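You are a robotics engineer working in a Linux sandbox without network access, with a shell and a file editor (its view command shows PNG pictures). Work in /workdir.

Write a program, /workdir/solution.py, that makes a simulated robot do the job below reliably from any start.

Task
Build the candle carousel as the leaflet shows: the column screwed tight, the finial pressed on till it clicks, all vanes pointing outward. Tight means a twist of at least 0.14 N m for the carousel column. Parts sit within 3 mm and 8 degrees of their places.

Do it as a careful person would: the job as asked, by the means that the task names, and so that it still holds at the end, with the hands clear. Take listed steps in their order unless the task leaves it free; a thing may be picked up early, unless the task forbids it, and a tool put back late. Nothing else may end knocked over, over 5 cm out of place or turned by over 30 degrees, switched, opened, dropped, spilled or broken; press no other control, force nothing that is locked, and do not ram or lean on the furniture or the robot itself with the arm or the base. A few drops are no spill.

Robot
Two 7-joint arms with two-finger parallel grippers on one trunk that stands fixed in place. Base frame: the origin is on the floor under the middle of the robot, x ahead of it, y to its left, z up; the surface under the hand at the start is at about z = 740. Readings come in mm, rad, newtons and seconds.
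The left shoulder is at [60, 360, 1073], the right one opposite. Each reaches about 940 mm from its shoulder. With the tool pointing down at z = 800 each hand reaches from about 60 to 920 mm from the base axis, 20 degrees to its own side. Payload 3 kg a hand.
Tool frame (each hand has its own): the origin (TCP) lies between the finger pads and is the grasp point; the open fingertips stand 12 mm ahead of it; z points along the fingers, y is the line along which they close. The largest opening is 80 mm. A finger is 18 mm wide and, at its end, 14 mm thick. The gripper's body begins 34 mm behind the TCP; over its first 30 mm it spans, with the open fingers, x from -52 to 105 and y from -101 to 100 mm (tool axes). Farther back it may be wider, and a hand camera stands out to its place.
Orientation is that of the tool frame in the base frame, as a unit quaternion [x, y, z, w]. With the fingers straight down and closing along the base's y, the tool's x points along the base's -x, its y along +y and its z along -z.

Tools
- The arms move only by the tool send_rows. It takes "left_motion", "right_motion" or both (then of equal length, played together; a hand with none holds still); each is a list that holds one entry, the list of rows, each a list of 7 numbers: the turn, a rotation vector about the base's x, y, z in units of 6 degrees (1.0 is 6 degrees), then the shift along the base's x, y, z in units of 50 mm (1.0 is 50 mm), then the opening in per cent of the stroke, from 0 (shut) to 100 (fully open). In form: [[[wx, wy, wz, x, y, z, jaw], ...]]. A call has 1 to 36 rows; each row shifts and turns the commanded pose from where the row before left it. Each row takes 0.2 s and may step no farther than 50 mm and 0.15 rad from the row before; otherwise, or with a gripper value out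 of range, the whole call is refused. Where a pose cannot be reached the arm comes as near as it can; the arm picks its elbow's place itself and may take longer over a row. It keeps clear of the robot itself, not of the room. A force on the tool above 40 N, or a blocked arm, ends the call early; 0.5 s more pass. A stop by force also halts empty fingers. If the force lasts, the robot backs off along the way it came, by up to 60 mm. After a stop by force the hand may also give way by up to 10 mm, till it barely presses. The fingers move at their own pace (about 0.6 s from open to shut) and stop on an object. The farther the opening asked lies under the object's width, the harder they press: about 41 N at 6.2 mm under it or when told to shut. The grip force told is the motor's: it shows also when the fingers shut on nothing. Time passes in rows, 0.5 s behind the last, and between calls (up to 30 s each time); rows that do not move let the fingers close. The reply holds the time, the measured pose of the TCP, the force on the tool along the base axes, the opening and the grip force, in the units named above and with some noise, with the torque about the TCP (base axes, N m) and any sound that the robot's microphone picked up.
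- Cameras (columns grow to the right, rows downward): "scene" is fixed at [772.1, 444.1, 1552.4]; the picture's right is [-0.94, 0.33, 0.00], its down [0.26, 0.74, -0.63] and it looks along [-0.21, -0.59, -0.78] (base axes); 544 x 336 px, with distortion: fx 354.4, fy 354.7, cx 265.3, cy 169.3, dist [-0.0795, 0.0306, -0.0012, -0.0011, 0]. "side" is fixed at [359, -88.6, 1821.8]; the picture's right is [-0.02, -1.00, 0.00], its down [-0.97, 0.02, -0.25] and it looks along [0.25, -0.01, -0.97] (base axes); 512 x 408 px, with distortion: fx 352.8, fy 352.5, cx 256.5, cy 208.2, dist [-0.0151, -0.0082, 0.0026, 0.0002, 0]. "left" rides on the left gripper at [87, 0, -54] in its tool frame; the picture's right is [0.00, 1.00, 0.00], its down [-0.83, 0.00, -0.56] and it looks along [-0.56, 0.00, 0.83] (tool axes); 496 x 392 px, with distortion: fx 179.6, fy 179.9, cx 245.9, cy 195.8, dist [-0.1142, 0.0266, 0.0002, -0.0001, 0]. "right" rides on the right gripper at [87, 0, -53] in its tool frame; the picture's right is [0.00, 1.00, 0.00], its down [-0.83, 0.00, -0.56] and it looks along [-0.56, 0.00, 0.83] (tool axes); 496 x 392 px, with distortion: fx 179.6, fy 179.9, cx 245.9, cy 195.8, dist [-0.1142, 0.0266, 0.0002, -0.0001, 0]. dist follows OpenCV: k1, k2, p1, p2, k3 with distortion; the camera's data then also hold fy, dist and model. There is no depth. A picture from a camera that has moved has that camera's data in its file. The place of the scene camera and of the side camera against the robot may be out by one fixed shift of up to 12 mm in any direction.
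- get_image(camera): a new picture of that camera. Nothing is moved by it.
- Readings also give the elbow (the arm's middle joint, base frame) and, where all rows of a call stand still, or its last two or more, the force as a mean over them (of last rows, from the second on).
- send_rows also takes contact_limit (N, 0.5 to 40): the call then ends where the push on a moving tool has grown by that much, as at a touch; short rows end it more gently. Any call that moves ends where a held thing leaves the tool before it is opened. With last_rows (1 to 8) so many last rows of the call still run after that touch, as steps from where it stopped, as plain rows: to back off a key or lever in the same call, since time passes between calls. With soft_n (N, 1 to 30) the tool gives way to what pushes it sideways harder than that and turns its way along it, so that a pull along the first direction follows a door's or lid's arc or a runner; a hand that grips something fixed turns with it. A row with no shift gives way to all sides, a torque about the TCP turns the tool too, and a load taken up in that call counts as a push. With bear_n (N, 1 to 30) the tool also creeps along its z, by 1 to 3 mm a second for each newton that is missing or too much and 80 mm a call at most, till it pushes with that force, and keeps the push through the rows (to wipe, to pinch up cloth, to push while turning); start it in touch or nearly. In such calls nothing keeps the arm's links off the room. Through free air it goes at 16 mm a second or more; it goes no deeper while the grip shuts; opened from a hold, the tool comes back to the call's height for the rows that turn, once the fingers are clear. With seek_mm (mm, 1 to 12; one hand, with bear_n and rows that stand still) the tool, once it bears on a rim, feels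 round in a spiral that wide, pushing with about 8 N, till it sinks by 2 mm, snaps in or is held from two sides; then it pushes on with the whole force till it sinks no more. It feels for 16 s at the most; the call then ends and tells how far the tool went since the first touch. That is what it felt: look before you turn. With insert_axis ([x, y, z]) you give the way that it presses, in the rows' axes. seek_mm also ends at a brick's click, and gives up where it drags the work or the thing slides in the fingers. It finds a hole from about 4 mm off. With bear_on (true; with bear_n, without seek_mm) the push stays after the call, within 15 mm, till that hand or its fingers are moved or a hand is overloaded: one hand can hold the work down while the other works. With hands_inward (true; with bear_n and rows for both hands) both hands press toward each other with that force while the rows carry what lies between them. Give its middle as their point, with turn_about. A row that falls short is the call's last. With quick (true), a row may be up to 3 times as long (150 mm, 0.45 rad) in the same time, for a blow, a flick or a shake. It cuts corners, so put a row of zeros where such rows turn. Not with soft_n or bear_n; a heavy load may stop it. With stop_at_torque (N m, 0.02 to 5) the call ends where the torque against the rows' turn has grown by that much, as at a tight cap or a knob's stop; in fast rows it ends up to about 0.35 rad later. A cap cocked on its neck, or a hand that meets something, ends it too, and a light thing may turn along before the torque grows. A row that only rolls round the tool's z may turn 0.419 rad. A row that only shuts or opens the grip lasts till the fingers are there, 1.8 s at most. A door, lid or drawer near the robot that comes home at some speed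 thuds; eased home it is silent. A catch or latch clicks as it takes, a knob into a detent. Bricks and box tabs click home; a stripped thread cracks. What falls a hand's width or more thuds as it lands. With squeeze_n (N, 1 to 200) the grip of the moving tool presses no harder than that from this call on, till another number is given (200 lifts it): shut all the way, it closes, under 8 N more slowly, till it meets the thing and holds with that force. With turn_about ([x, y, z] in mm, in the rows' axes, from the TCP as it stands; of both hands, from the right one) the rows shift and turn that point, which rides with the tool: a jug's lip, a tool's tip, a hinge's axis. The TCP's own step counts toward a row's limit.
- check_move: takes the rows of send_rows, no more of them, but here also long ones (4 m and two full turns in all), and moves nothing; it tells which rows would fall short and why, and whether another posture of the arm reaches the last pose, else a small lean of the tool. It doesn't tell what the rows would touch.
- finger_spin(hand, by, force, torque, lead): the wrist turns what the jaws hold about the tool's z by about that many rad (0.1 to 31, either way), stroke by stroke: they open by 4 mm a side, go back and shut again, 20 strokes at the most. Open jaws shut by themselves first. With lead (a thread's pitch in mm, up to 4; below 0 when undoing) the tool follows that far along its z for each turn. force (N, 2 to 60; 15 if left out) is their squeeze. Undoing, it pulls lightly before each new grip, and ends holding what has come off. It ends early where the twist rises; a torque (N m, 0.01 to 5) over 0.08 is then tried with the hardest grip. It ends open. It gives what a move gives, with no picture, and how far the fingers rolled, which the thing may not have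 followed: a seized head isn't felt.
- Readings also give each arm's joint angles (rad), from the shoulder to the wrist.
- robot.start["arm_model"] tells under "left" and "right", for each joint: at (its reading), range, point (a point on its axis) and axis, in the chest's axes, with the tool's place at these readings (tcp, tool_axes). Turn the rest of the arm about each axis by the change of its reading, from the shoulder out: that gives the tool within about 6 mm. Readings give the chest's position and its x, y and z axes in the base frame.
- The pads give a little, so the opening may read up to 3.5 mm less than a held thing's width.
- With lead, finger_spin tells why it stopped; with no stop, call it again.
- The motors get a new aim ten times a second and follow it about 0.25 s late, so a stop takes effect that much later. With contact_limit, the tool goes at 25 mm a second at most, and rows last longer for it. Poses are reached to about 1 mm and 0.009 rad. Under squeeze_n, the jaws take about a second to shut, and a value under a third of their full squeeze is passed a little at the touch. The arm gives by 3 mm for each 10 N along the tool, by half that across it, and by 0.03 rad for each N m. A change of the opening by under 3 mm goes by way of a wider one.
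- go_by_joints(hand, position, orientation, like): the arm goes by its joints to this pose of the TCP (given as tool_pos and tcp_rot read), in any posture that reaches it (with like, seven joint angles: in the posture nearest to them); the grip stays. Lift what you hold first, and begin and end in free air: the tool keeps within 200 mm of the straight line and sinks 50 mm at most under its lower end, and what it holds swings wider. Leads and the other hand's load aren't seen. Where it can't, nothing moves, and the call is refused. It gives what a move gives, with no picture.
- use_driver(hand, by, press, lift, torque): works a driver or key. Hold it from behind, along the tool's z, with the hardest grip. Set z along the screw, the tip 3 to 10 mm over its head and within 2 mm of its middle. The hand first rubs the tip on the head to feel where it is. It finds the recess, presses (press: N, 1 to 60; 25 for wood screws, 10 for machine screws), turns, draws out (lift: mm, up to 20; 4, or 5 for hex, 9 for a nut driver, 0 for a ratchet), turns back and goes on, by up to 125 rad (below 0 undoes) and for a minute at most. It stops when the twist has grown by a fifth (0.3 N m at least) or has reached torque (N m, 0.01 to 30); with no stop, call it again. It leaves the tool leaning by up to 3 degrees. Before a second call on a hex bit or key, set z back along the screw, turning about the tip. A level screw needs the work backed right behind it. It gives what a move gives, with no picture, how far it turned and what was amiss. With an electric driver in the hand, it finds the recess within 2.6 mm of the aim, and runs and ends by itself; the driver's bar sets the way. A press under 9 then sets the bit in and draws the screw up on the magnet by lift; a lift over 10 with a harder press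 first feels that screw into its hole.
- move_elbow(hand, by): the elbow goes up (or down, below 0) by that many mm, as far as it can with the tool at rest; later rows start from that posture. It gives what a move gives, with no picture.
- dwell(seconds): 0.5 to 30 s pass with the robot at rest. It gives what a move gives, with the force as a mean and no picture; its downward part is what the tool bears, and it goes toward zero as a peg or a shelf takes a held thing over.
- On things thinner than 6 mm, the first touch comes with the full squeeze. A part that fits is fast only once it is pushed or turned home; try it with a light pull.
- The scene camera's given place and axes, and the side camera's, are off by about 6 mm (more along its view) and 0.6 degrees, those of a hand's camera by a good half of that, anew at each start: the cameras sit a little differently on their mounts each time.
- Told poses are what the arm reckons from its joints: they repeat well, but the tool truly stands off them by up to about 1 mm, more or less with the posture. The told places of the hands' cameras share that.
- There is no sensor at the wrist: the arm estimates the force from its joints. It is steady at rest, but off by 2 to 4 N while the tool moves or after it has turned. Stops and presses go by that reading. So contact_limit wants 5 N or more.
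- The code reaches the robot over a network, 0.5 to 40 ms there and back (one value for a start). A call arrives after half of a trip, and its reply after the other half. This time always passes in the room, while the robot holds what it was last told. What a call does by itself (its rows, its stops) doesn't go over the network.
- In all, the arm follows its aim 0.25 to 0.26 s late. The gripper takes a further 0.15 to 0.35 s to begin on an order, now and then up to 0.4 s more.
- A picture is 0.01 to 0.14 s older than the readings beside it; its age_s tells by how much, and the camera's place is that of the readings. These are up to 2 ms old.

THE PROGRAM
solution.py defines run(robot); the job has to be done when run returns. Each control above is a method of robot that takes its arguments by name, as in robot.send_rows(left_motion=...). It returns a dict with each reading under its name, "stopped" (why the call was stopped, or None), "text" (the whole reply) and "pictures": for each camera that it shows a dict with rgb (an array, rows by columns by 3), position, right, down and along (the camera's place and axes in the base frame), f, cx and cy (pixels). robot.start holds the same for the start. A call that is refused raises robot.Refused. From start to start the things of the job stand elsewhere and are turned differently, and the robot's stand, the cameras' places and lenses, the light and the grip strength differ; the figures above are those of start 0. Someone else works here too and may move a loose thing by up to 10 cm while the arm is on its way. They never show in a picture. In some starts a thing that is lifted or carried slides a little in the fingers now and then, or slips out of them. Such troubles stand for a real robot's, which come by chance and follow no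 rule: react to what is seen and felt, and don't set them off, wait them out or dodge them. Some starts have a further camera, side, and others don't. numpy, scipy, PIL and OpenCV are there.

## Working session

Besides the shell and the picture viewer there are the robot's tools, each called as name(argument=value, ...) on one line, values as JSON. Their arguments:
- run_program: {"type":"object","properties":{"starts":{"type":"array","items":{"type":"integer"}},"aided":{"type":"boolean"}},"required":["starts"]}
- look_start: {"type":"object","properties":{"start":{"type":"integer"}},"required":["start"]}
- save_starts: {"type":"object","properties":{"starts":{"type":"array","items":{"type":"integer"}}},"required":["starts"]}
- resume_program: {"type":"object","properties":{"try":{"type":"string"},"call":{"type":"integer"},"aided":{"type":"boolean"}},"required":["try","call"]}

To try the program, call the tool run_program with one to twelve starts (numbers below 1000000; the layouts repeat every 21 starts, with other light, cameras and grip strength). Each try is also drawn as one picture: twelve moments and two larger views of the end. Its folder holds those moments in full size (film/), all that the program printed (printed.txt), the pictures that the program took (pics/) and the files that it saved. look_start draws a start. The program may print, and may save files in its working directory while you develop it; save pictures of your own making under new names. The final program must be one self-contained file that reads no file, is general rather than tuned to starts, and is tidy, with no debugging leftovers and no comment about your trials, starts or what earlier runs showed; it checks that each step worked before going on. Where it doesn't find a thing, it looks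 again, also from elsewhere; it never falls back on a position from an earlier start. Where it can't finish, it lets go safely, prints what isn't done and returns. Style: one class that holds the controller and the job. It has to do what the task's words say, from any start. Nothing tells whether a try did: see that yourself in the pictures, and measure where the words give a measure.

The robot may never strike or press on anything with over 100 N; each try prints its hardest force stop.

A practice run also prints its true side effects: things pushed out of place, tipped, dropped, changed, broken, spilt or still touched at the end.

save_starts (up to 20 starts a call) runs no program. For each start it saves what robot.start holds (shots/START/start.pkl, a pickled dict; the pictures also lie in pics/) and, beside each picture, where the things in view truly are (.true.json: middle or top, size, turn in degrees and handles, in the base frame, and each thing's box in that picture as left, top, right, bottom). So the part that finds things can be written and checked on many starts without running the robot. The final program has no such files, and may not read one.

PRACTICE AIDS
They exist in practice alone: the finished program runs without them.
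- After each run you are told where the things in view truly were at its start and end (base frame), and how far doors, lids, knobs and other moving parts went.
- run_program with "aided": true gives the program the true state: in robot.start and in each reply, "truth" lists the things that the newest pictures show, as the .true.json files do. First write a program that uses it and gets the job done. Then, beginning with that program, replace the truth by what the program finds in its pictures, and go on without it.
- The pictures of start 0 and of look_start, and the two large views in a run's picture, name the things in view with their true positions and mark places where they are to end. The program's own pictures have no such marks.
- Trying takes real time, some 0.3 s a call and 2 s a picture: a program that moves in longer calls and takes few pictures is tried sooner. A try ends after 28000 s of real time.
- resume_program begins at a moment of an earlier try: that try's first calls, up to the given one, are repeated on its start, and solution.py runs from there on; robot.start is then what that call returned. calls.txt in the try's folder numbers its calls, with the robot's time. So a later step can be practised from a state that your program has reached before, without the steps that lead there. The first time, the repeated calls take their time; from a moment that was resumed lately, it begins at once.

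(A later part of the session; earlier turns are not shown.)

```bash
cd /workdir && ls && wc -l src/* && cat src/02_const* && cat src/30_plan*
```

```text
__pycache__
a.py
b.py
bak
build.sh
c1.py
cache
cal.pkl
core.py
dev.py
dev2.py
dv.py
e.py
e1.py
e10.py
e11.py
e12.py
e2.py
e3.py
e4.py
e5.py
e6.py
e7.py
e8.py
e9.py
ed.py
g.py
lib_truth.py
m1.py
m2.py
m3.py
m4.py
m5.py
m6.py
m7.py
m8.py
mk.py
mont.py
o1.txt
o2.txt
off.py
p1.py
p2.py
p3.py
pics
q.py
q2.py
q3.py
runs
shots
show.py
solution.py
src
st.py
start0
sv.py
t1.py
t2.py
t3.py
t4.py
t4s.sh
t5.py
t6.py
t7.py
tr.sh
v
vlib.py
x_drop.py
x_noroom.py
x_vanes.py
xh.py
xlib.py
    20 src/00_head.py
    31 src/02_const.py
    81 src/05_math.py
   254 src/06_shapes.py
    92 src/07_optics.py
   169 src/10_motion.py
   366 src/20_vision.py
   152 src/30_plan.py
   236 src/40_find.py
   236 src/50_handle.py
   364 src/60_job.py
     4 src/90_run.py
  2005 total

TABLE = 740.0
STILL = (np.zeros(3), np.zeros(3))
STRAIGHTEST_ELBOW = 0.6
REACH = 825.0
OTHER = {"left": "right", "right": "left"}
COMPASS = np.float32([np.cos(np.arange(10) * np.pi / 5), np.sin(np.arange(10) * np.pi / 5)])
PLAUSIBLE, SURE = 0.5, 0.7
GAMMA = 2.2

# How far a fit may move a pose: along x, y, z and about them.
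FREE = [10, 10, 10, 0.3, 0.3, 0.3]
RESTING = [10, 10, 0.1, 0.002, 0.002, 0.3]
ROCKING = [10, 10, 0.15, 0.02, 0.02, 0.3]
HELD_DOWN = [1, 1, 0.3, 0.02, 0.02, 0.03]
LEVEL = [10, 10, 5, 0.002, 0.002, 0.3]

# Views of the table: hand, the camera's x and y, and the way that it looks.
STATIONS = [("left", 450, 130, 0), ("left", 600, 420, -60), ("right", 450, -620, 0), ("right", 450, -370, 0),
            ("right", 450, -120, 0), ("right", 680, -60, -60), ("right", 700, -560, 45)]
PARKING = {"left": (400, 500, 1080), "right": (400, -580, 1080)}

# Heights above a part's seat: where it first can touch, below which it is in, and where the hand stops; and the push.
SEATS = {"holder": Record(entry=4, inside=2.2, stop=0, force=6),
         "tealight": Record(entry=11, inside=6.5, stop=3, force=6),
         "column": Record(entry=12, inside=8.5, stop=5.5, force=6),
         "hub": Record(entry=24, inside=12, stop=0, force=6),
         "finial": Record(entry=8, inside=2.5, stop=0, force=18),
         "vane": Record(entry=12, inside=7, stop=-1.5, force=6)}
PITCH = 1.5 / (2 * np.pi)
SETBACKS = 40

    # ---------------------------------------------------------------- planning

    def obstacles(self, hand, *ignored, alone=False):
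        """Points on all that a hand must keep off; the other hand is among them unless alone."""
        points = [apply(thing.pose, thing.kind.skin) for thing in without(self.things, self.held[hand], *ignored)]
        points += [apply(leaflet.pose, WALL) for leaflet in self.loose(LEAFLET)]
        if not alone:
            points.append(apply(self.pose(OTHER[hand]), gripper_skin(self.opening(OTHER[hand]))))
        return np.vstack(points + [self.clutter])

    def load(self, hand):
        """What the hand holds, as boxes in the tool frame."""
        if not self.held[hand]:
            return None
        parts = [apply(inverse(self.held[hand].hold), part.corners) for part in self.held[hand].kind.solids]
        return np.array([[corners.min(0), corners.max(0)] for corners in parts])

    def arm_gap(self, hand, joints, points):
        """The room left round the forearm and the wrist."""
        tool, pivots, axes = self.forward(hand, joints)
        forearm = np.linspace(pivots[3], pivots[4], 7)[2:, None] + np.outer([-55, 0, 55], axes[5])
        centres = np.vstack([forearm.reshape(-1, 3), apply(tool, [-200 * Z, -235 * Z])])
        points = points[points[:, 2] > centres[:, 2].min() - 100]
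        return min(norm(points[:, None] - centres).min(initial=200), centres[:, 2].min() - TABLE) - 58

    def choose(self, hand, options, points, further=None, margin=0):
        """The best option whose tool pose the hand can reach from its hover without touching anything, or None.

        further(option) gives what an option costs later on, or None where it leads nowhere. After setbacks in a row
        the costs are blurred, so that the same choice isn't made again.
        """
        def guess(option):
            blur = 0.2 * np.clip(self.streak - 1, 0, 4) * self.random.normal()
            return option.cost + blur + 0.15 * norm(difference(self.aim[hand], option.tool)[1])

        near = [option for option in options if max(norm(apply(pose, -207 * Z) - self.shoulder(hand))
                                                    for pose in (option.tool, option.hover)) < REACH]
        best, successes = None, 0
        for cost, option in sorted(((guess(option), option) for option in near), key=lambda pair: pair[0]):
            if best and (cost + 0.3 > best.total or successes > 7):
                break
            if min(gaps(option.tool, option.opening, points)) < 0:
                continue
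            fingers, body = np.min([gaps(pose, option.opening, points)
                                    for pose in np.linspace(option.tool, option.hover, 3)], 0)
            cost += 0.25 * max(0, 4 - fingers) + 0.08 * max(0, 15 - body)
            if fingers < 0 or body < margin or (best and cost + 0.3 > best.total):
                continue
            for joints in self.postures(hand, option.tool):
                hovering = self.solve(hand, option.hover, joints)
                if hovering is not None and min(self.arm_gap(hand, posture, points) for posture in (joints, hovering)) > 0:
                    later = further(option) if further else 0
                    if later is not None:
                        total = cost + later + self.strain(hand, joints)
                        successes += 1
                        if not best or total < best.total:
                            best = Record(**vars(option), joints=hovering, posture=joints, total=total)
                    break
        return best

    def detours(self, hand, pose, posture, floor):
        """Stops above and beside a tool pose, each with its joint angles."""
        inward = heading(self.shoulder(hand) - pose[:3, 3])
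        asides = [0 * Z, -70 * pose[:3, 2], -160 * pose[:3, 2]] + [90 * bearing(inward + deg(90 * k)) for k in range(4)]
        for aside, height in itertools.product(asides, {0, max(0, floor - pose[2, 3]), 40, 90, 150, 220, 300}):
            stop = shift(aside + height * Z) @ pose
            if norm(aside) + height > 10 and stop[2, 3] < 1200 and (joints := self.solve(hand, stop, posture)) is not None:
                yield stop, joints

    def route(self, hand, goal, joints, floor, margin):
        """The stops of a short clear way by the joints to a goal, or None. It rather keeps above floor."""
        points, load = self.obstacles(hand), self.load(hand)
        stops = [(self.aim[hand], self.joints(hand)), (goal, joints)]

        def room(posture):
            tool = self.forward(hand, posture)[0]
            return tool[:3, 3], min(*gaps(tool, self.opening(hand), points, load, TABLE + 10),
                                    self.arm_gap(hand, posture, points))

        def free(posture):
            point, gap = room(posture)
            return gap > min(margin, *(spare - 1.5 + margin * norm(point - place) / 100 for place, spare in tight))

        def clear(start, end):
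            count = np.abs(end[1] - start[1]).max() / 0.05 + norm(end[0][:3, 3] - start[0][:3, 3]) / 20
            return all(map(free, self.random.permutation(np.linspace(start[1], end[1], int(count) + 2))))

        tight = [room(posture) for _, posture in stops]
        home = fingers_down(PARKING[hand])
        extra = [stop for end in stops for stop in self.detours(hand, *end, floor)] + [(home, self.postures(hand, home)[0])]
        stops += [stop for stop in extra if free(stop[1])]
        places, postures = np.array([pose[:3, 3] for pose, _ in stops]), np.array([posture for _, posture in stops])
        ways, swings = places[:, None] - places, np.abs(postures[:, None] - postures).max(2)
        sweeps = np.clip(norm(ways[..., :2]) / 100 + np.maximum(0, swings - 0.8), 0, 3)
        costs = 1 + swings / 2 + norm(ways) / 300 + sweeps * np.maximum(0, floor - np.minimum.outer(*[places[:, 2]] * 2)) / 25
        if load is not None:
            risks = np.maximum(0, places[:, 2] - floor - 60) / 150 + self.brink(places)
            costs += np.add.outer(risks, risks) / 2
        passed = set()
        for _ in range(300):
            following = dijkstra(costs, indices=1, return_predecessors=True)[1]
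            path = [0]
            while path[-1] not in (1, -9999):
                path.append(following[path[-1]])
            if path[-1] != 1:
                break
            for one, other in zip(path, path[1:]):
                if (one, other) not in passed and not clear(stops[one], stops[other]):
                    costs[one, other] = costs[other, one] = np.inf
                    costs[[stop for stop in (one, other) if stop > 1]] += 0.2
                    break
                passed.add((one, other))
            else:
                return [stops[stop] for stop in path[1:]]
        return None

    def travel(self, hand, goal, joints, floor=TABLE + 75):
        """Go round all that is known to a goal; where no way is found or the robot refuses it, try another."""
        for higher, margin in ((0, 15), (90, 8), (200, 3)):
            if norm(goal[:3, 3] - self.aim[hand][:3, 3]) < 2 and np.abs(joints - self.joints(hand)).max() < 0.05:
                return
            stops = self.route(hand, goal, joints, floor + higher, margin)
            if stops and all(self.swing(hand, *stop) for stop in stops):
                return
        raise RuntimeError(f"the {hand} hand has no clear way")

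    def is_parked(self, hand):
        return norm(self.aim[hand][:3, 3] - PARKING[hand]) < 20

    def park(self, hand):
        if not self.is_parked(hand):
            goal = fingers_down(PARKING[hand])
            self.travel(hand, goal, self.postures(hand, goal)[0])

    def brink(self, points):
        """A cost for being so near the table's front edge that a part that falls there may roll off."""
        return np.maximum(0, self.table[:, 0].min() + 190 - points[:, 0]) / 60

    def free_spots(self):
        """A few roomy places on the table that both hands reach, away from the carousel: (cost, point)."""
        spots = self.table[(self.table[:, 0] > 370) & (self.table[:, 0] < 720)]
        known = [apply(thing.pose, thing.kind.skin) for thing in without(self.things, *self.held.values())]
        room = KDTree(np.vstack(known + [self.clutter])[:, :2]).query(spots[:, :2])[0]
        far = np.max([norm(spots[:, :2] - self.shoulder(hand)[:2]) for hand in HANDS], 0)
        costs = (np.maximum(0, 85 - room) / 15 + np.maximum(0, far - 660) / 60 + self.brink(spots)
                 + np.maximum(0, 290 - norm(spots - self.base.thing.pose[:3, 3])) / 60 + (room < 45) * 99)
        found = []
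        while len(found) < 5 and costs.min() < 99:
            found.append((costs.min(), spots[np.argmin(costs)]))
            costs[norm(spots - found[-1][1]) < 70] = 99
        return found
```

```bash
cd /workdir && cat src/06_shapes* && cat src/50_handle*
```

```text
# ---------------------------------------------------------------------- shapes

def box(x, y, z):
    return np.array(list(itertools.product(x, y, z)), float)


def lathe(*profile, sides=36):
    """The corners of a turned solid, from its (radius, height) pairs."""
    return np.array([radius * bearing(yaw) + height * Z for radius, height in profile
                     for yaw in np.arange(sides) * 2 * np.pi / sides])


def thin(points, spacing):
    """One point for each cell of a grid."""
    return points[np.unique(np.round(points / spacing), axis=0, return_index=True)[1]]


def along(start, end, step):
    count = max(1, int(norm(end - start) / step))
    return start + (end - start) * ((np.arange(count) + 0.5) / count)[:, None]


def solid(corners, step=2.5):
    """A convex solid: its planes, points on its skin, and edges as (point, tangent, two normals)."""
    hull = ConvexHull(corners)
    normals, edges, skin = hull.equations[:, :3], [], [corners]
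    for face, (triangle, neighbours) in enumerate(zip(hull.simplices, hull.neighbors)):
        for k, neighbour in enumerate(neighbours):
            start, end = corners[np.delete(triangle, k)]
            if neighbour > face and normals[face] @ normals[neighbour] < 0.9999:
                edges += [(point, unit(end - start), normals[face], normals[neighbour])
                          for point in along(start, end, step)]
        a, b, c = corners[triangle]
        skin += [along(point, c, step) for point in along(a, b, step)]
    edges = np.array(edges)
    middle = (corners.min(0) + corners.max(0)) / 2
    return Record(corners=corners, planes=thin(hull.equations, 1e-3), edges=edges, middle=middle,
                  radius=norm(corners - middle).max(), skin=thin(np.vstack([edges[:, 0], *skin]), 1.4 * step))


def engraving(corners, step=2.0):
    """The edges of an opening in a face that looks up."""
    return np.array([(point, unit(end - start), Z, Z) for start, end in zip(corners, np.roll(corners, 1, 0))
                     for point in along(start, end, step)])


def grasps(role, tip, approach, closing, width, play=8, spins=1, sides=(1,), leans=(0,), cost=0.0):
    """Ways to hold a thing, as tool poses in its frame, with the fingertips as deep as tip."""
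    return [Record(role=role, width=width, opening=width + 2 * play, family=(role, cost, side, lean, *approach),
                   cost=cost + abs(lean) / 15,
                   pose=turn(Z * spin * 2 * np.pi / spins) @ frame(tip, approach, side * np.array(closing))
                   @ shift(10 * np.sin(deg(lean)), 0, -9 * abs(np.sin(deg(lean)))) @ turn(Y * deg(lean)) @ shift(0, 0, -12))
            for spin, side, lean in itertools.product(range(spins), sides, leans)]


def from_above(depth, width, play=8):
    return grasps("top", depth * Z, -Z, Y, width, play, spins=24, leans=(0, -7, 7, -14, 14, -22, 22, -32, 32))


def from_below(depth, width):
    return grasps("bottom", depth * Z, Z, Y, width, spins=24, leans=(0, -14, 14), cost=2)


def from_beside(height, width, leans=(0, -20, 20)):
    return [grasp for shallow in (0, 2)
            for grasp in grasps("side", (shallow - min(8.5, width / 2 - 3), 0, height), -X, Y, width, spins=24, sides=(1, -1),
                                leans=leans, cost=2 + shallow / 2)]


def vane_grasps():
    """By the post's top, by the blade's tip, and by the post's two ends where the vane lies on its side."""
    found = grasps("top", 26.5 * Z, -Z, Y, 12, play=7, leans=(0, 10, 20, 30, -10, -20, -30))
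    found += grasps("blade", apply(BLADE, 44 * X), -X, BLADE[:3, 2], 2, play=8, sides=(1, -1))
    for rest, (depth, shallow), (play, narrow) in itertools.product(VANE_RESTS[:2], [(4, 0), (2, 1)], [(7, 0), (3, 1)]):
        found += grasps("ends", 20 * Z - depth * rest[2, :3], -rest[2, :3], Z, 40, play, sides=(1, -1),
                        leans=(0, -10, 10, -15, 15, -20, 20, -26, 26, -32, 32, -45, 45), cost=shallow + narrow)
    return found


def pinches(pose, random, square, count=5000):
    """Chance grasps of a vane at a pose, good enough to lift it out of a tight or far place.

    It may turn as the fingers shut, unless they are to be square to its post, as a vane in a slot needs them.
    """
    found, skin = [], apply(pose, VANE.skin)
    for pinch in random.integers(2 if square else len(PINCHES), size=count):
        face, half, limit, cost = PINCHES[pinch]
        face, miss = pose @ face, unit(np.r_[random.normal(size=2), 0]) * random.uniform(0, 0 if square else limit)
        closing = (face @ turn(deg(miss)))[:3, 2] * random.choice([-1, 1])
        lean, depth, play, *spot = random.uniform([-50, 3, 2.5, -1, -1], [50, 10, 7, 1, 1])
        tool = frame(apply(face, [*np.multiply(spot, half), 0]), closing[2] * closing - Z, closing)
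        tool = tool @ turn(Y * deg(lean)) @ shift(0, 0, depth - 12)
        for _ in range(2):
            local = apply(inverse(tool), skin)
            between = np.r_[local[(np.abs(local[:, 0]) < 11) & (local[:, 2] < 14), 1], 0]
            width = np.ptp(between)
            tool = tool @ shift(0, (between.min() + between.max()) / 2, 0)
            lowest = tool[2, 3] + 12 * tool[2, 2] - np.abs(tool[2, :2]) @ [9, width / 2 + play + 14]
            tool = shift(0, 0, max(0, TABLE + 3 - lowest)) @ tool
        pads, line = apply(inverse(face) @ tool, PAD), (inverse(face) @ tool)[:3, 1]
        overlap = np.sum(np.all(np.abs(pads - pads[:, 2:] * line / line[2])[:, :2] < half, 1))
        if overlap >= 5 and width < 76 and tool[2, 2] < -0.5:
            found.append(Record(role="pinch", width=width, opening=min(80, width + 2 * play), pose=inverse(pose) @ tool,
                                cost=cost + norm(miss) / 15 + 8 / overlap + (7 - play) / 4))
    return found


def shape(name, tint, solids, tinted=None, marks=(), fold=0, rests=(np.eye(4),), falls=(), holds=(), contrast=None):
    """A kind of thing. It looks the same fold times in a turn about its z (0: always).

    rests are its usual poses on the table; falls are the tilts, in degrees, at which it may lie after a fall.
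    """
    tinted = range(len(solids)) if tinted is None else tinted
    groups = [part.edges for part in solids] + list(marks)
    owner = np.concatenate([np.full(len(edges), i) for i, edges in enumerate(groups)])
    corners = np.vstack([part.corners for part in solids])
    coloured = np.vstack([solids[i].corners for i in tinted])
    size = norm(np.ptp(coloured, axis=0))
    falls = [shift(0, 0, -apply(fall, corners)[:, 2].min()) @ fall for fall in (turn(-Y * deg(tilt)) for tilt in falls)]
    return Record(name=name, tint=tint, solids=solids, edges=np.concatenate(groups), owner=owner,
                  tinted=np.isin(owner, tinted), corners=corners, core=spread(coloured, 26), size=size,
                  middle=(coloured.min(0) + coloured.max(0)) / 2, fold=fold, rests=rests, lies=[*rests, *falls],
                  grasps=holds, contrast=contrast or tint, skin=np.vstack([part.skin for part in solids]))


def spread(points, count):
    """So many of the points, as far from each other as may be."""
    chosen, gap = [], norm(points - points.mean(0))
    for _ in range(min(count, len(points))):
        chosen.append(points[np.argmax(gap)])
        gap = norm(points[:, None] - np.array(chosen)).min(1)
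    return np.array(chosen)


BASE_TOP = 24.0
RECESSES = [turn(Z * deg(120 * k)) @ shift(58, 0, BASE_TOP - 4) for k in range(3)]
SLOTS = [turn(Z * deg(60 * k)) @ shift(32, 0, 2) for k in range(6)]
DROOP = shift(0, 0, 12) @ turn(Y * deg(3.5)) @ shift(0, 0, -12)
BLADE = shift(0, 0, 24) @ turn(X * deg(35))
BLADE_OUTLINE = (6, 4), (51.1, 15), (55.2, 15.9), (59.3, 14.3), (64.8, 7), (67.7, 2.7)

# Where a vane can be pinched: a face's frame, its half sides, by how many degrees its normal may be missed, and a cost.
PINCHES = [(frame(26 * Z, Y, Z), (6.8, 14), 20, 0), (frame(35 * Z, X, Z), (5.8, 5), 40, 0),
           (frame(10 * Z, X, Z), (4.5, 10), 40, 0.3), (frame(20 * Z, Z, Y), (5.5, 4.5), 25, 0),
           (BLADE @ shift(46 * X), (16, 12), 55, 0.3), (BLADE @ shift(22 * X), (8, 7), 55, 0.6)]
PAD = box(np.linspace(-6.5, 6.5, 5), [0], np.linspace(-3, 9.5, 5))
VANE_RESTS = [shift(0, 0, 7) @ turn(Y * deg(-7)) @ turn(X * deg(90 * side)) for side in (-1, 1)] + [shift(0, 0, 5)]

BASE = shape("base", "brown", [solid(lathe((92, 0), (92, BASE_TOP), sides=96), 5),
                               solid(lathe((4, BASE_TOP), (4, 36), sides=8))],
             tinted=[0], marks=[engraving(apply(place, lathe((23, 4)))) for place in RECESSES], fold=3)
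HOLDER = shape("holder", "red", [solid(lathe((22, 0), (22, 12.8)))], marks=[engraving(lathe((20.2, 12.8)))],
               holds=from_above(5, 44) + from_below(7.8, 44) + from_beside(6.4, 44), falls=[90, 180])
TEALIGHT = shape("tealight", "white", [solid(lathe((19, 0), (19, 18.2))), solid(lathe((18.9, 18.4), (18.9, 18.5)))],
                 tinted=[1], holds=from_above(7, 38) + from_below(11.5, 38) + from_beside(9, 38), falls=[90, 180], contrast="light")
COLUMN = shape("column", "pale", [solid(lathe(*profile, sides=20)) for profile in (
    [(18, 0), (19, 7), (16.8, 15), (11, 22)], [(11, 22), (11, 82)],
    [(11, 82), (13.7, 85), (13.7, 113), (7, 119)], [(2.9, 119), (2.9, 141)])], tinted=[0, 1, 2],
               holds=from_above(100, 27) + from_beside(60, 22), falls=[93])
HUB = shape("hub", "pale", [solid(lathe((42.5, 0), (42.5, 14), sides=60)), solid(lathe((9, 14), (9, 36), sides=20)),
                            solid(lathe((3, 36), (3, 44), sides=10))],
            marks=[engraving(apply(place, box([-5.4, 5.4], [-3.9, 3.9], [12])[[0, 1, 3, 2]])) for place in SLOTS],
            fold=6, holds=from_above(20, 18) + grasps("rim", (26, 0, 7), -X, Z, 14, spins=24, sides=(1, -1), leans=(0, -20, 20), cost=2))
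FINIAL = shape("finial", "red", [solid(lathe((9.2, 0), (9.2, 10), sides=20)),
                                 solid(lathe((9.2, 10), (10.7, 12.6), (9.8, 21), (7.2, 27.6), (1, 37), sides=20))],
               holds=from_above(7, 21) + from_beside(6, 18.4, leans=(0, -33, 33, -40, 40)), falls=[90])
VANE = shape("vane", "blue", [solid(box([-4.6, 4.6], [-3.5, 3.5], [0, 12]), 2), solid(box([-6.8, 6.8], [-5.8, 5.8], [12, 39.9]), 2),
                              solid(apply(BLADE, np.vstack([box([x], [-y, y], [-1, 1]) for x, y in BLADE_OUTLINE])), 2)],
             fold=1, rests=VANE_RESTS, holds=vane_grasps())
PARTS = HUB, COLUMN, HOLDER, TEALIGHT, FINIAL, VANE
RACK = shape("rack", "pale", [solid(box([-100, 100], [-70, 70], [0, 17]), 5)], fold=2)

FINISHED = shape("carousel", "blue", [solid(lathe((104, 145), (104, 185)), 8), solid(lathe((20, 0), (12, 215)), 5),
                                      solid(lathe((80, 0), (80, 42)), 5)])

SHEET = shift(0, 0, 3) @ turn(Y * deg(-60))
LEAFLET = shape("leaflet", "white", [solid(np.vstack([apply(SHEET, box([0, 297], [-210, 210], [0])),
                                                      box([-2, 210], [-210, 210], [0])]), 6)], fold=1)
WALL = box([180], np.arange(-800, 800, 20), np.arange(0, 500, 20))

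# What is printed on the sheet, as ellipses: the middle, the half axes and the darkness.
PRINTS = np.array([(281, 64, 10, 135, 0.6), (217, 132, 31, 47, 1), (216, -1, 26, 40, 0.5), (215, -134, 25, 39, 0.45),
                   (114, 132, 16, 25, 0.45), (115, -1, 16, 24, 0.45), (104, -134, 10, 23, 0.25),
                   (57, 132, 12, 20, 0.5), (26, 132, 14, 20, 0.45), (69, -1, 14, 24, 0.8), (29, -1, 18, 28, 1),
                   (45, -134, 36, 36, 1)])

CAMERA_MOUNT = shift(86.65, 0, -53.55) @ turn(Z * deg(90)) @ turn(X * deg(-34.25))


def gripper(opening):
    """The hand as boxes (low corner, high corner) in the tool frame; the camera's come last."""
    boxes = []
    for side in (-1, 1):
        boxes.append([[-9, side * opening / 2, -10], [9, side * (opening / 2 + 14), 12]])
        boxes.append([[-10.5, side * (opening / 2 + 2), -34], [10.5, side * (opening / 2 + 27), -10]])
    boxes += [[[-31, -102, -100], [31, 102, -34]], [[-53, -40, -100], [-30, 40, -36]],
              [[-50, -50, -200], [50, 50, -100]],
              [[30, -12, -105], [75, 12, -55]], [[64, -20, -80], [106, 20, -34]]]
    return np.sort(boxes, axis=1)


def gripper_skin(opening):
    return np.vstack([box(*(np.linspace(low, high, int((high - low) / 9) + 2) for low, high in part.T))
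                      for part in gripper(opening)])


def gaps(tool, opening, points, load=None, floor=TABLE):
    """The room left round the fingers and the load, and round the hand's body; the floor counts only when touched."""
    boxes = gripper(opening)
    if load is not None:
        boxes = np.concatenate([boxes, load])
    local = apply(inverse(tool), points[norm(points - apply(tool, -50 * Z)) < 220])
    room = np.maximum(boxes[:, None, 0] - local, local - boxes[:, None, 1]).max(2).min(1, initial=99)
    room[4:9] -= 3
    height = tool[2, 3] + np.sum(np.min(boxes * tool[2, :3], 1), 1) - floor - 1.5
    height[4:9] -= 3.2
    room = np.where(height < 0, np.minimum(room, height), room)
    return np.delete(room, np.s_[4:9]).min(), room[4:9].min()


def fitting(kind, hold, width, role, margin=1.5):
    """The plain grasps of a role that leave room for a hand which has this hold already."""
    other = apply(hold, gripper_skin(width + 14))
    return [grasp for grasp in kind.grasps if grasp.role == role and grasp.cost == 0
            and min(gaps(grasp.pose, grasp.opening, other, floor=-np.inf)) > margin]


def layings(kind, hold, width):
    """How a hand with this hold can lay a thing on the table: (cost, pose). A flat thing falls upright from a slant."""
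    ways = [(0, rest) for rest in kind.rests[:2]]
    if kind.fold != 1 and np.ptp(kind.corners[:, 2]) < np.ptp(kind.corners[:, 0]):
        ways.append((2, turn(unit(np.cross(Z, hold[:3, 2])) * deg(52))))
    ways = [(cost, grounded(kind, attitude)) for cost, attitude in ways]
    return [(cost, pose) for cost, pose in ways if min(gaps(pose @ hold, width + 12, np.zeros((0, 3)), floor=0)) >= 0]


def grounded(kind, attitude):
    """A thing in this attitude with its middle above the origin and its lowest point just off the ground."""
    middle = apply(attitude, kind.middle)
    return shift(-middle[0], -middle[1], 2 - apply(attitude, kind.corners)[:, 2].min()) @ attitude


def stands_in_hand(hold):
    """Whether a vane is held by its post's top so that the hand will clear the finial and the other vanes."""
    lean = np.arctan2(-hold[0, 2], -hold[2, 2])
    return deg(-5) < lean < deg(24) and hold[1, 1] > 0.99 and 36.5 < hold[2, 3] < 45 and abs(hold[0, 3]) < 5


def apart(kind, one, other):
    """How far two poses of a thing differ, a turn that doesn't show left aside."""
    points = kind.core if kind.fold == 1 else np.array([kind.middle - Z * kind.size / 2, kind.middle + Z * kind.size / 2])
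    return norm(apply(one, points) - apply(other, points)).max()

    # ---------------------------------------------------------------- handling

    def glance(self, hand, *offsets):
        """Pictures from where the hand is and from the offsets (tool axes) that are free."""
        start, points, views = self.aim[hand], self.obstacles(hand), [self.look(hand)]
        for offset in offsets:
            goal = start @ shift(offset)
            joints = self.solve(hand, goal, self.joints(hand))
            if (joints is not None and self.arm_gap(hand, joints, points) > 0
                    and min(gaps(goal, self.opening(hand), points, self.load(hand))) > 3):
                self.line(hand, goal)
                views.append(self.look(hand))
        return views

    def hands_near(self, thing):
        return sorted(HANDS, key=lambda hand: norm(thing.pose[:3, 3] - self.shoulder(hand)))

    def grasp_options(self, thing, grasps):
        options = []
        for grasp in grasps:
            tool = thing.pose @ grasp.pose
            options.append(Record(grasp=grasp, tool=tool, hover=tool @ shift(0, 0, -55), opening=grasp.opening,
                                  cost=grasp.cost + np.arccos(np.clip(-tool[2, 2], -1, 1))))
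        return options

    def close_in(self, hand, thing, grasp):
        """From the hover, measure a thing and bring the fingers round it; returns how the hand is off the grasp.

        Returns None where the thing has shifted meanwhile.
        """
        slack = self.slack(thing)
        views = self.glance(hand, *([(0, 35, -10), (0, -35, -10)] if thing.tumbled or slack is FREE else []))
        self.locate(thing, views, slack)
        if not self.held[OTHER[hand]] and self.try_reversed(thing, views, slack):
            raise RuntimeError(f"the {thing.kind.name} lies the other way round")
        self.line(hand, thing.pose @ grasp.pose @ shift(0, 0, -45))
        touched = self.line(hand, thing.pose @ grasp.pose @ shift(0, 0, -4), 25, contact_limit=7)
        for _ in range(3):
            touched = self.line(hand, thing.pose @ grasp.pose, 8, contact_limit=7) or touched
            views.append(self.look(hand))
            if not self.glimpse(thing, views, slack):
                return None
            off = inverse(thing.pose @ grasp.pose) @ self.pose(hand)
            if np.all(np.abs(off[:3, 3]) < [1.2, 1.5, 1.5]) or (touched and abs(off[1, 3]) > 3):
                break
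        return off if norm(off[:3, 3]) < 4 else None

    def take(self, hand, thing, option):
        """Go to a thing and grip it."""
        grasp = option.grasp
        self.grip(hand, grasp.opening)
        self.travel(hand, option.hover, option.joints)
        self.busy[hand] = True
        for _ in range(2):
            if (off := self.close_in(hand, thing, grasp)) is not None:
                break
            self.line(hand, self.aim[hand] @ shift(0, 0, -55), 100)
        else:
            thing.score = 0.0
            raise RuntimeError(f"the fingers don't get round the {thing.kind.name}")
        self.grip(hand, 0, squeeze=7 if grasp.role == "pinch" else 200)
        if grasp.role == "pinch":
            self.grip(hand, 0, squeeze=20)
            grasp.width = self.opening(hand)
        if not max(0.7, grasp.width - 6) < self.opening(hand) < grasp.width + 6:
            thing.score = 0.0
            raise RuntimeError(f"the grip on the {thing.kind.name} is {self.opening(hand):.0f} mm wide")
        thing.grasp = grasp
        thing.hold = grasp.pose @ shift(off[0, 3], 0, off[2, 3]) @ turn(Y * np.arcsin(off[0, 2]))
        self.held[hand], self.held[OTHER[hand]] = thing, None

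    def lose(self, hand):
        thing, self.held[hand] = self.held[hand], None
        thing.pose = shift(0, 0, TABLE - apply(thing.pose, thing.kind.corners)[:, 2].min()) @ thing.pose
        thing.score, thing.tumbled = 0.0, True
        return thing

    def check_hold(self, hand):
        """See that the hand still holds its thing, and whether that has slid or turned in the fingers."""
        thing, view = self.held[hand], self.look(hand)
        if self.opening(hand) < 0.6 * thing.grasp.width:
            raise RuntimeError(f"the {self.lose(hand).kind.name} slipped out")
        before = view.tool @ inverse(thing.hold)

        def match(way, length, slack, handicap):
            thing.pose = shift(way * length) @ before
            self.fit(thing, [view], slack, axes=frame(np.zeros(3), way, view.tool[:3, 1])[:3, :3])
            return self.judge(thing, [view]).score - handicap, thing.pose

        ahead, across = view.tool[:3, 2], view.tool[:3, 1]
        matches = [match(ahead, 0, [0.15, 0.1, 0.1, 0.003, 0.003, 0.003], 0)]
        for slack, handicap in (([0.15, 0.1, 4, 0.003, 0.003, 0.003], 0.05), ([0.5, 0.1, 4, 0.003, 0.2, 0.003], 0.1)):
            if max(score for score, _ in matches) < 0.8:
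                matches += [match(way, length, slack, handicap) for length in (0, 3, 6, 9)
                            for way in (ahead, unit(across * across[2] - Z))]
        score, thing.pose = max(matches, key=lambda pair: pair[0])
        edges = self.edges(thing, view)
        believed = edges.outline.sum() > 20 and score > PLAUSIBLE * min(1, 1.8 * edges.outline.sum() / edges.expected)
        thing.pose = self.pose(hand) @ inverse(inverse(thing.pose) @ view.tool if believed else thing.hold)
        self.shove(thing, thing.pose)

    def rack_under(self, thing):
        """The rack, if a vane stands in one of its slots."""
        for rack in self.loose(RACK) if thing.kind is VANE and thing.pose[2, 2] > 0.98 else []:
            if np.all(np.abs(apply(inverse(rack.pose), thing.pose[:3, 3])) < [100, 70, 14]):
                return rack
        return None

    def rack_rises(self, hand, rack):
        """Whether the rack has come up with the vane that was drawn from it."""
        view, pose = self.look(hand), rack.pose
        self.fit(rack, [view], RESTING, (3, 1.5, 1.5))
        score, rack.pose = self.judge(rack, [view]).score, pose
        return score < 0.4

    def pick(self, hand, thing, option):
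        """Grip a thing and lift it clear; what is caught in something is put back."""
        self.park(OTHER[hand])
        self.take(hand, thing, option)
        self.clicked &= thing.kind is not FINIAL
        gripped, rack = self.aim[hand], self.rack_under(thing)
        caught = self.line(hand, shift(0, 0, 35 if rack else 25) @ gripped, 20 if rack else 40, contact_limit=15)
        if caught or (rack and self.rack_rises(hand, rack)):
            self.line(hand, gripped, 20, contact_limit=10)
            self.let_go(hand, 5)
            thing.score = 0.0
            raise RuntimeError(f"the {thing.kind.name} is caught")

    def let_go(self, hand, play, back=55):
        """Stop pressing, open the fingers by play on each side, and draw back."""
        if norm(self.pose(hand)[:3, 3] - self.aim[hand][:3, 3]) > 1:
            self.line(hand, self.pose(hand), 20)
        self.held[hand] = None
        self.grip(hand, min(80, self.opening(hand) + 2 + 2 * play))
        self.line(hand, self.aim[hand] @ shift(0, 0, -back), 100)
        self.busy[hand] = False

    def put_down(self, hand):
        """Lay what the hand holds on a free spot, in its usual way of resting if that can be."""
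        thing = self.held[hand]
        ways = layings(thing.kind, thing.hold, self.opening(hand))
        ways += [(5, grounded(thing.kind, pose)) for pose in (thing.pose, fingers_down(0 * Z) @ inverse(thing.hold))]
        options = []
        for (cost, pose), (crowding, spot), yaw in itertools.product(ways, self.free_spots(), deg(np.arange(0, 360, 30))):
            tool = shift(spot) @ turn(Z * yaw) @ pose @ thing.hold
            options.append(Record(tool=tool, hover=shift(0, 0, 25) @ tool, opening=self.opening(hand) + 12,
                                  tumbled=cost > 0, cost=cost + crowding + norm(spot - self.aim[hand][:3, 3]) / 500))
        self.park(OTHER[hand])
        option = self.choose(hand, options, self.obstacles(hand))
        if not option:
            raise RuntimeError(f"there is no place to put the {thing.kind.name} down")
        self.travel(hand, option.hover, option.joints)
        self.line(hand, shift(0, 0, -5) @ option.tool, 15, contact_limit=6)
        self.let_go(hand, 5)
        thing.score, thing.tumbled = 0.0, option.tumbled

    def set_aside(self, thing):
        """Move a thing, gripped in any way by either hand, to where it can be taken properly; False if none gets at it."""
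        def laying(option):
            return min([cost for cost, _ in layings(thing.kind, option.grasp.pose, option.grasp.width)], default=3)

        for _ in range(4 if thing.kind is VANE else 1):
            grasps = pinches(thing.pose, self.random, self.rack_under(thing)) if thing.kind is VANE else thing.kind.grasps
            options = self.grasp_options(thing, grasps)
            for hand in self.hands_near(thing):
                if option := self.choose(hand, options, self.obstacles(hand, alone=True), laying):
                    self.pick(hand, thing, option)
                    self.put_down(hand)
                    return True
        return False

    def draw_near(self, thing):
        """Slide a lying vane that no grasp fits towards a shoulder, with the shut fingers on its post; False if it can't be."""
        if thing.kind is not VANE or abs(thing.pose[2, 1]) < 0.9:
            return False
        skin = apply(thing.pose, VANE.skin)
        for hand in self.hands_near(thing):
            others = KDTree(self.obstacles(hand, thing, alone=True))
            inward = heading(self.shoulder(hand) - thing.pose[:3, 3])
            ways = [length * bearing(inward + deg(aside)) for length in (45, 25) for aside in (0, -35, 35, -70, 70)]
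            ways = [way for way in ways if others.query(skin + along(way / 4, way, 5)[:, None])[0].min() > 5]
            options = []
            for (rank, way), (z, half), yaw, lean, roll in itertools.product(
                    enumerate(ways[:3]), [(26, 6), (17, 6), (35, 6), (6, 3.7)], range(-40, 41, 20), (15, 30, 40), (1, -1)):
                top = apply(thing.pose, z * Z) + (half + 2) * Z
                tool = fingers_down(top, inward + np.pi + deg(yaw), deg(lean)) @ shift(9, 0, -12) @ turn(Z * np.pi * (roll < 0))
                options.append(Record(tool=tool, hover=shift(0, 0, 30) @ tool, opening=0, way=way,
                                      cost=rank / 2 + abs(z - 24) / 10))

            def slides(option):
                return 0 if min(gaps(shift(option.way) @ option.tool, 0, others.data)) > 0 else None

            if option := self.choose(hand, options, self.obstacles(hand, alone=True), slides):
                self.park(OTHER[hand])
                self.grip(hand, 0)
                self.travel(hand, option.hover, option.joints)
                self.busy[hand], thing.score = True, 0.0
                self.line(hand, shift(0, 0, -4) @ option.tool, 15, contact_limit=6)
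                self.line(hand, shift(option.way) @ self.aim[hand], 20, bear_n=5, insert_axis=[0, 0, -1])
                self.line(hand, shift(0, 0, 30) @ self.pose(hand), 40)
                self.busy[hand] = False
                return True
        return False

    def pass_on(self, giver, role):
        """Hand the held thing to the other hand, low over a free part of the table."""
        thing, taker = self.held[giver], OTHER[giver]
        options, spots = [], self.free_spots()
        for grasp in fitting(thing.kind, thing.hold, self.opening(giver), role):
            ways = {giver: thing.hold[:3, 2], taker: grasp.pose[:3, 2]}
            local = frame((thing.hold[:3, 3] + grasp.pose[:3, 3]) / 2, ways["left"] - ways["right"],
                          ways["left"] + ways["right"] + 0.01 * thing.hold[:3, 0])
            for (crowding, spot), height, yaw, roll in itertools.product(spots, (100, 135, 180), (0, -25, 25), (0, -30, 30)):
                pose = frame(spot + height * Z, bearing(deg(yaw - 90)), -Z) @ turn(Z * deg(roll)) @ inverse(local)
                tool, meeting = pose @ thing.hold, pose @ grasp.pose
                options.append(Record(tool=tool, hover=tool @ shift(0, 0, -75), opening=self.opening(giver),
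                                      cost=crowding + height / 100 + abs(yaw) / 60 + abs(roll) / 60,
                                      taking=Record(grasp=grasp, tool=meeting, hover=meeting @ shift(0, 0, -65),
                                                    opening=grasp.opening, cost=0)))
        around = self.obstacles(taker, thing, alone=True)

        def taking(option):
            choice = self.choose(taker, [option.taking], around, margin=20)
            return choice and choice.total

        option = self.choose(giver, options, self.obstacles(giver), taking, margin=20)
        if not option:
            raise RuntimeError(f"the hands find no place to pass the {thing.kind.name}")
        self.travel(giver, option.tool, option.posture)
        self.check_hold(giver)
        option = self.choose(taker, self.grasp_options(thing, [option.taking.grasp]), around)
        if not option:
            raise RuntimeError(f"the {thing.kind.name} has turned away from the {taker} hand")
        self.take(taker, thing, option)
        self.let_go(giver, 7, back=75)
```

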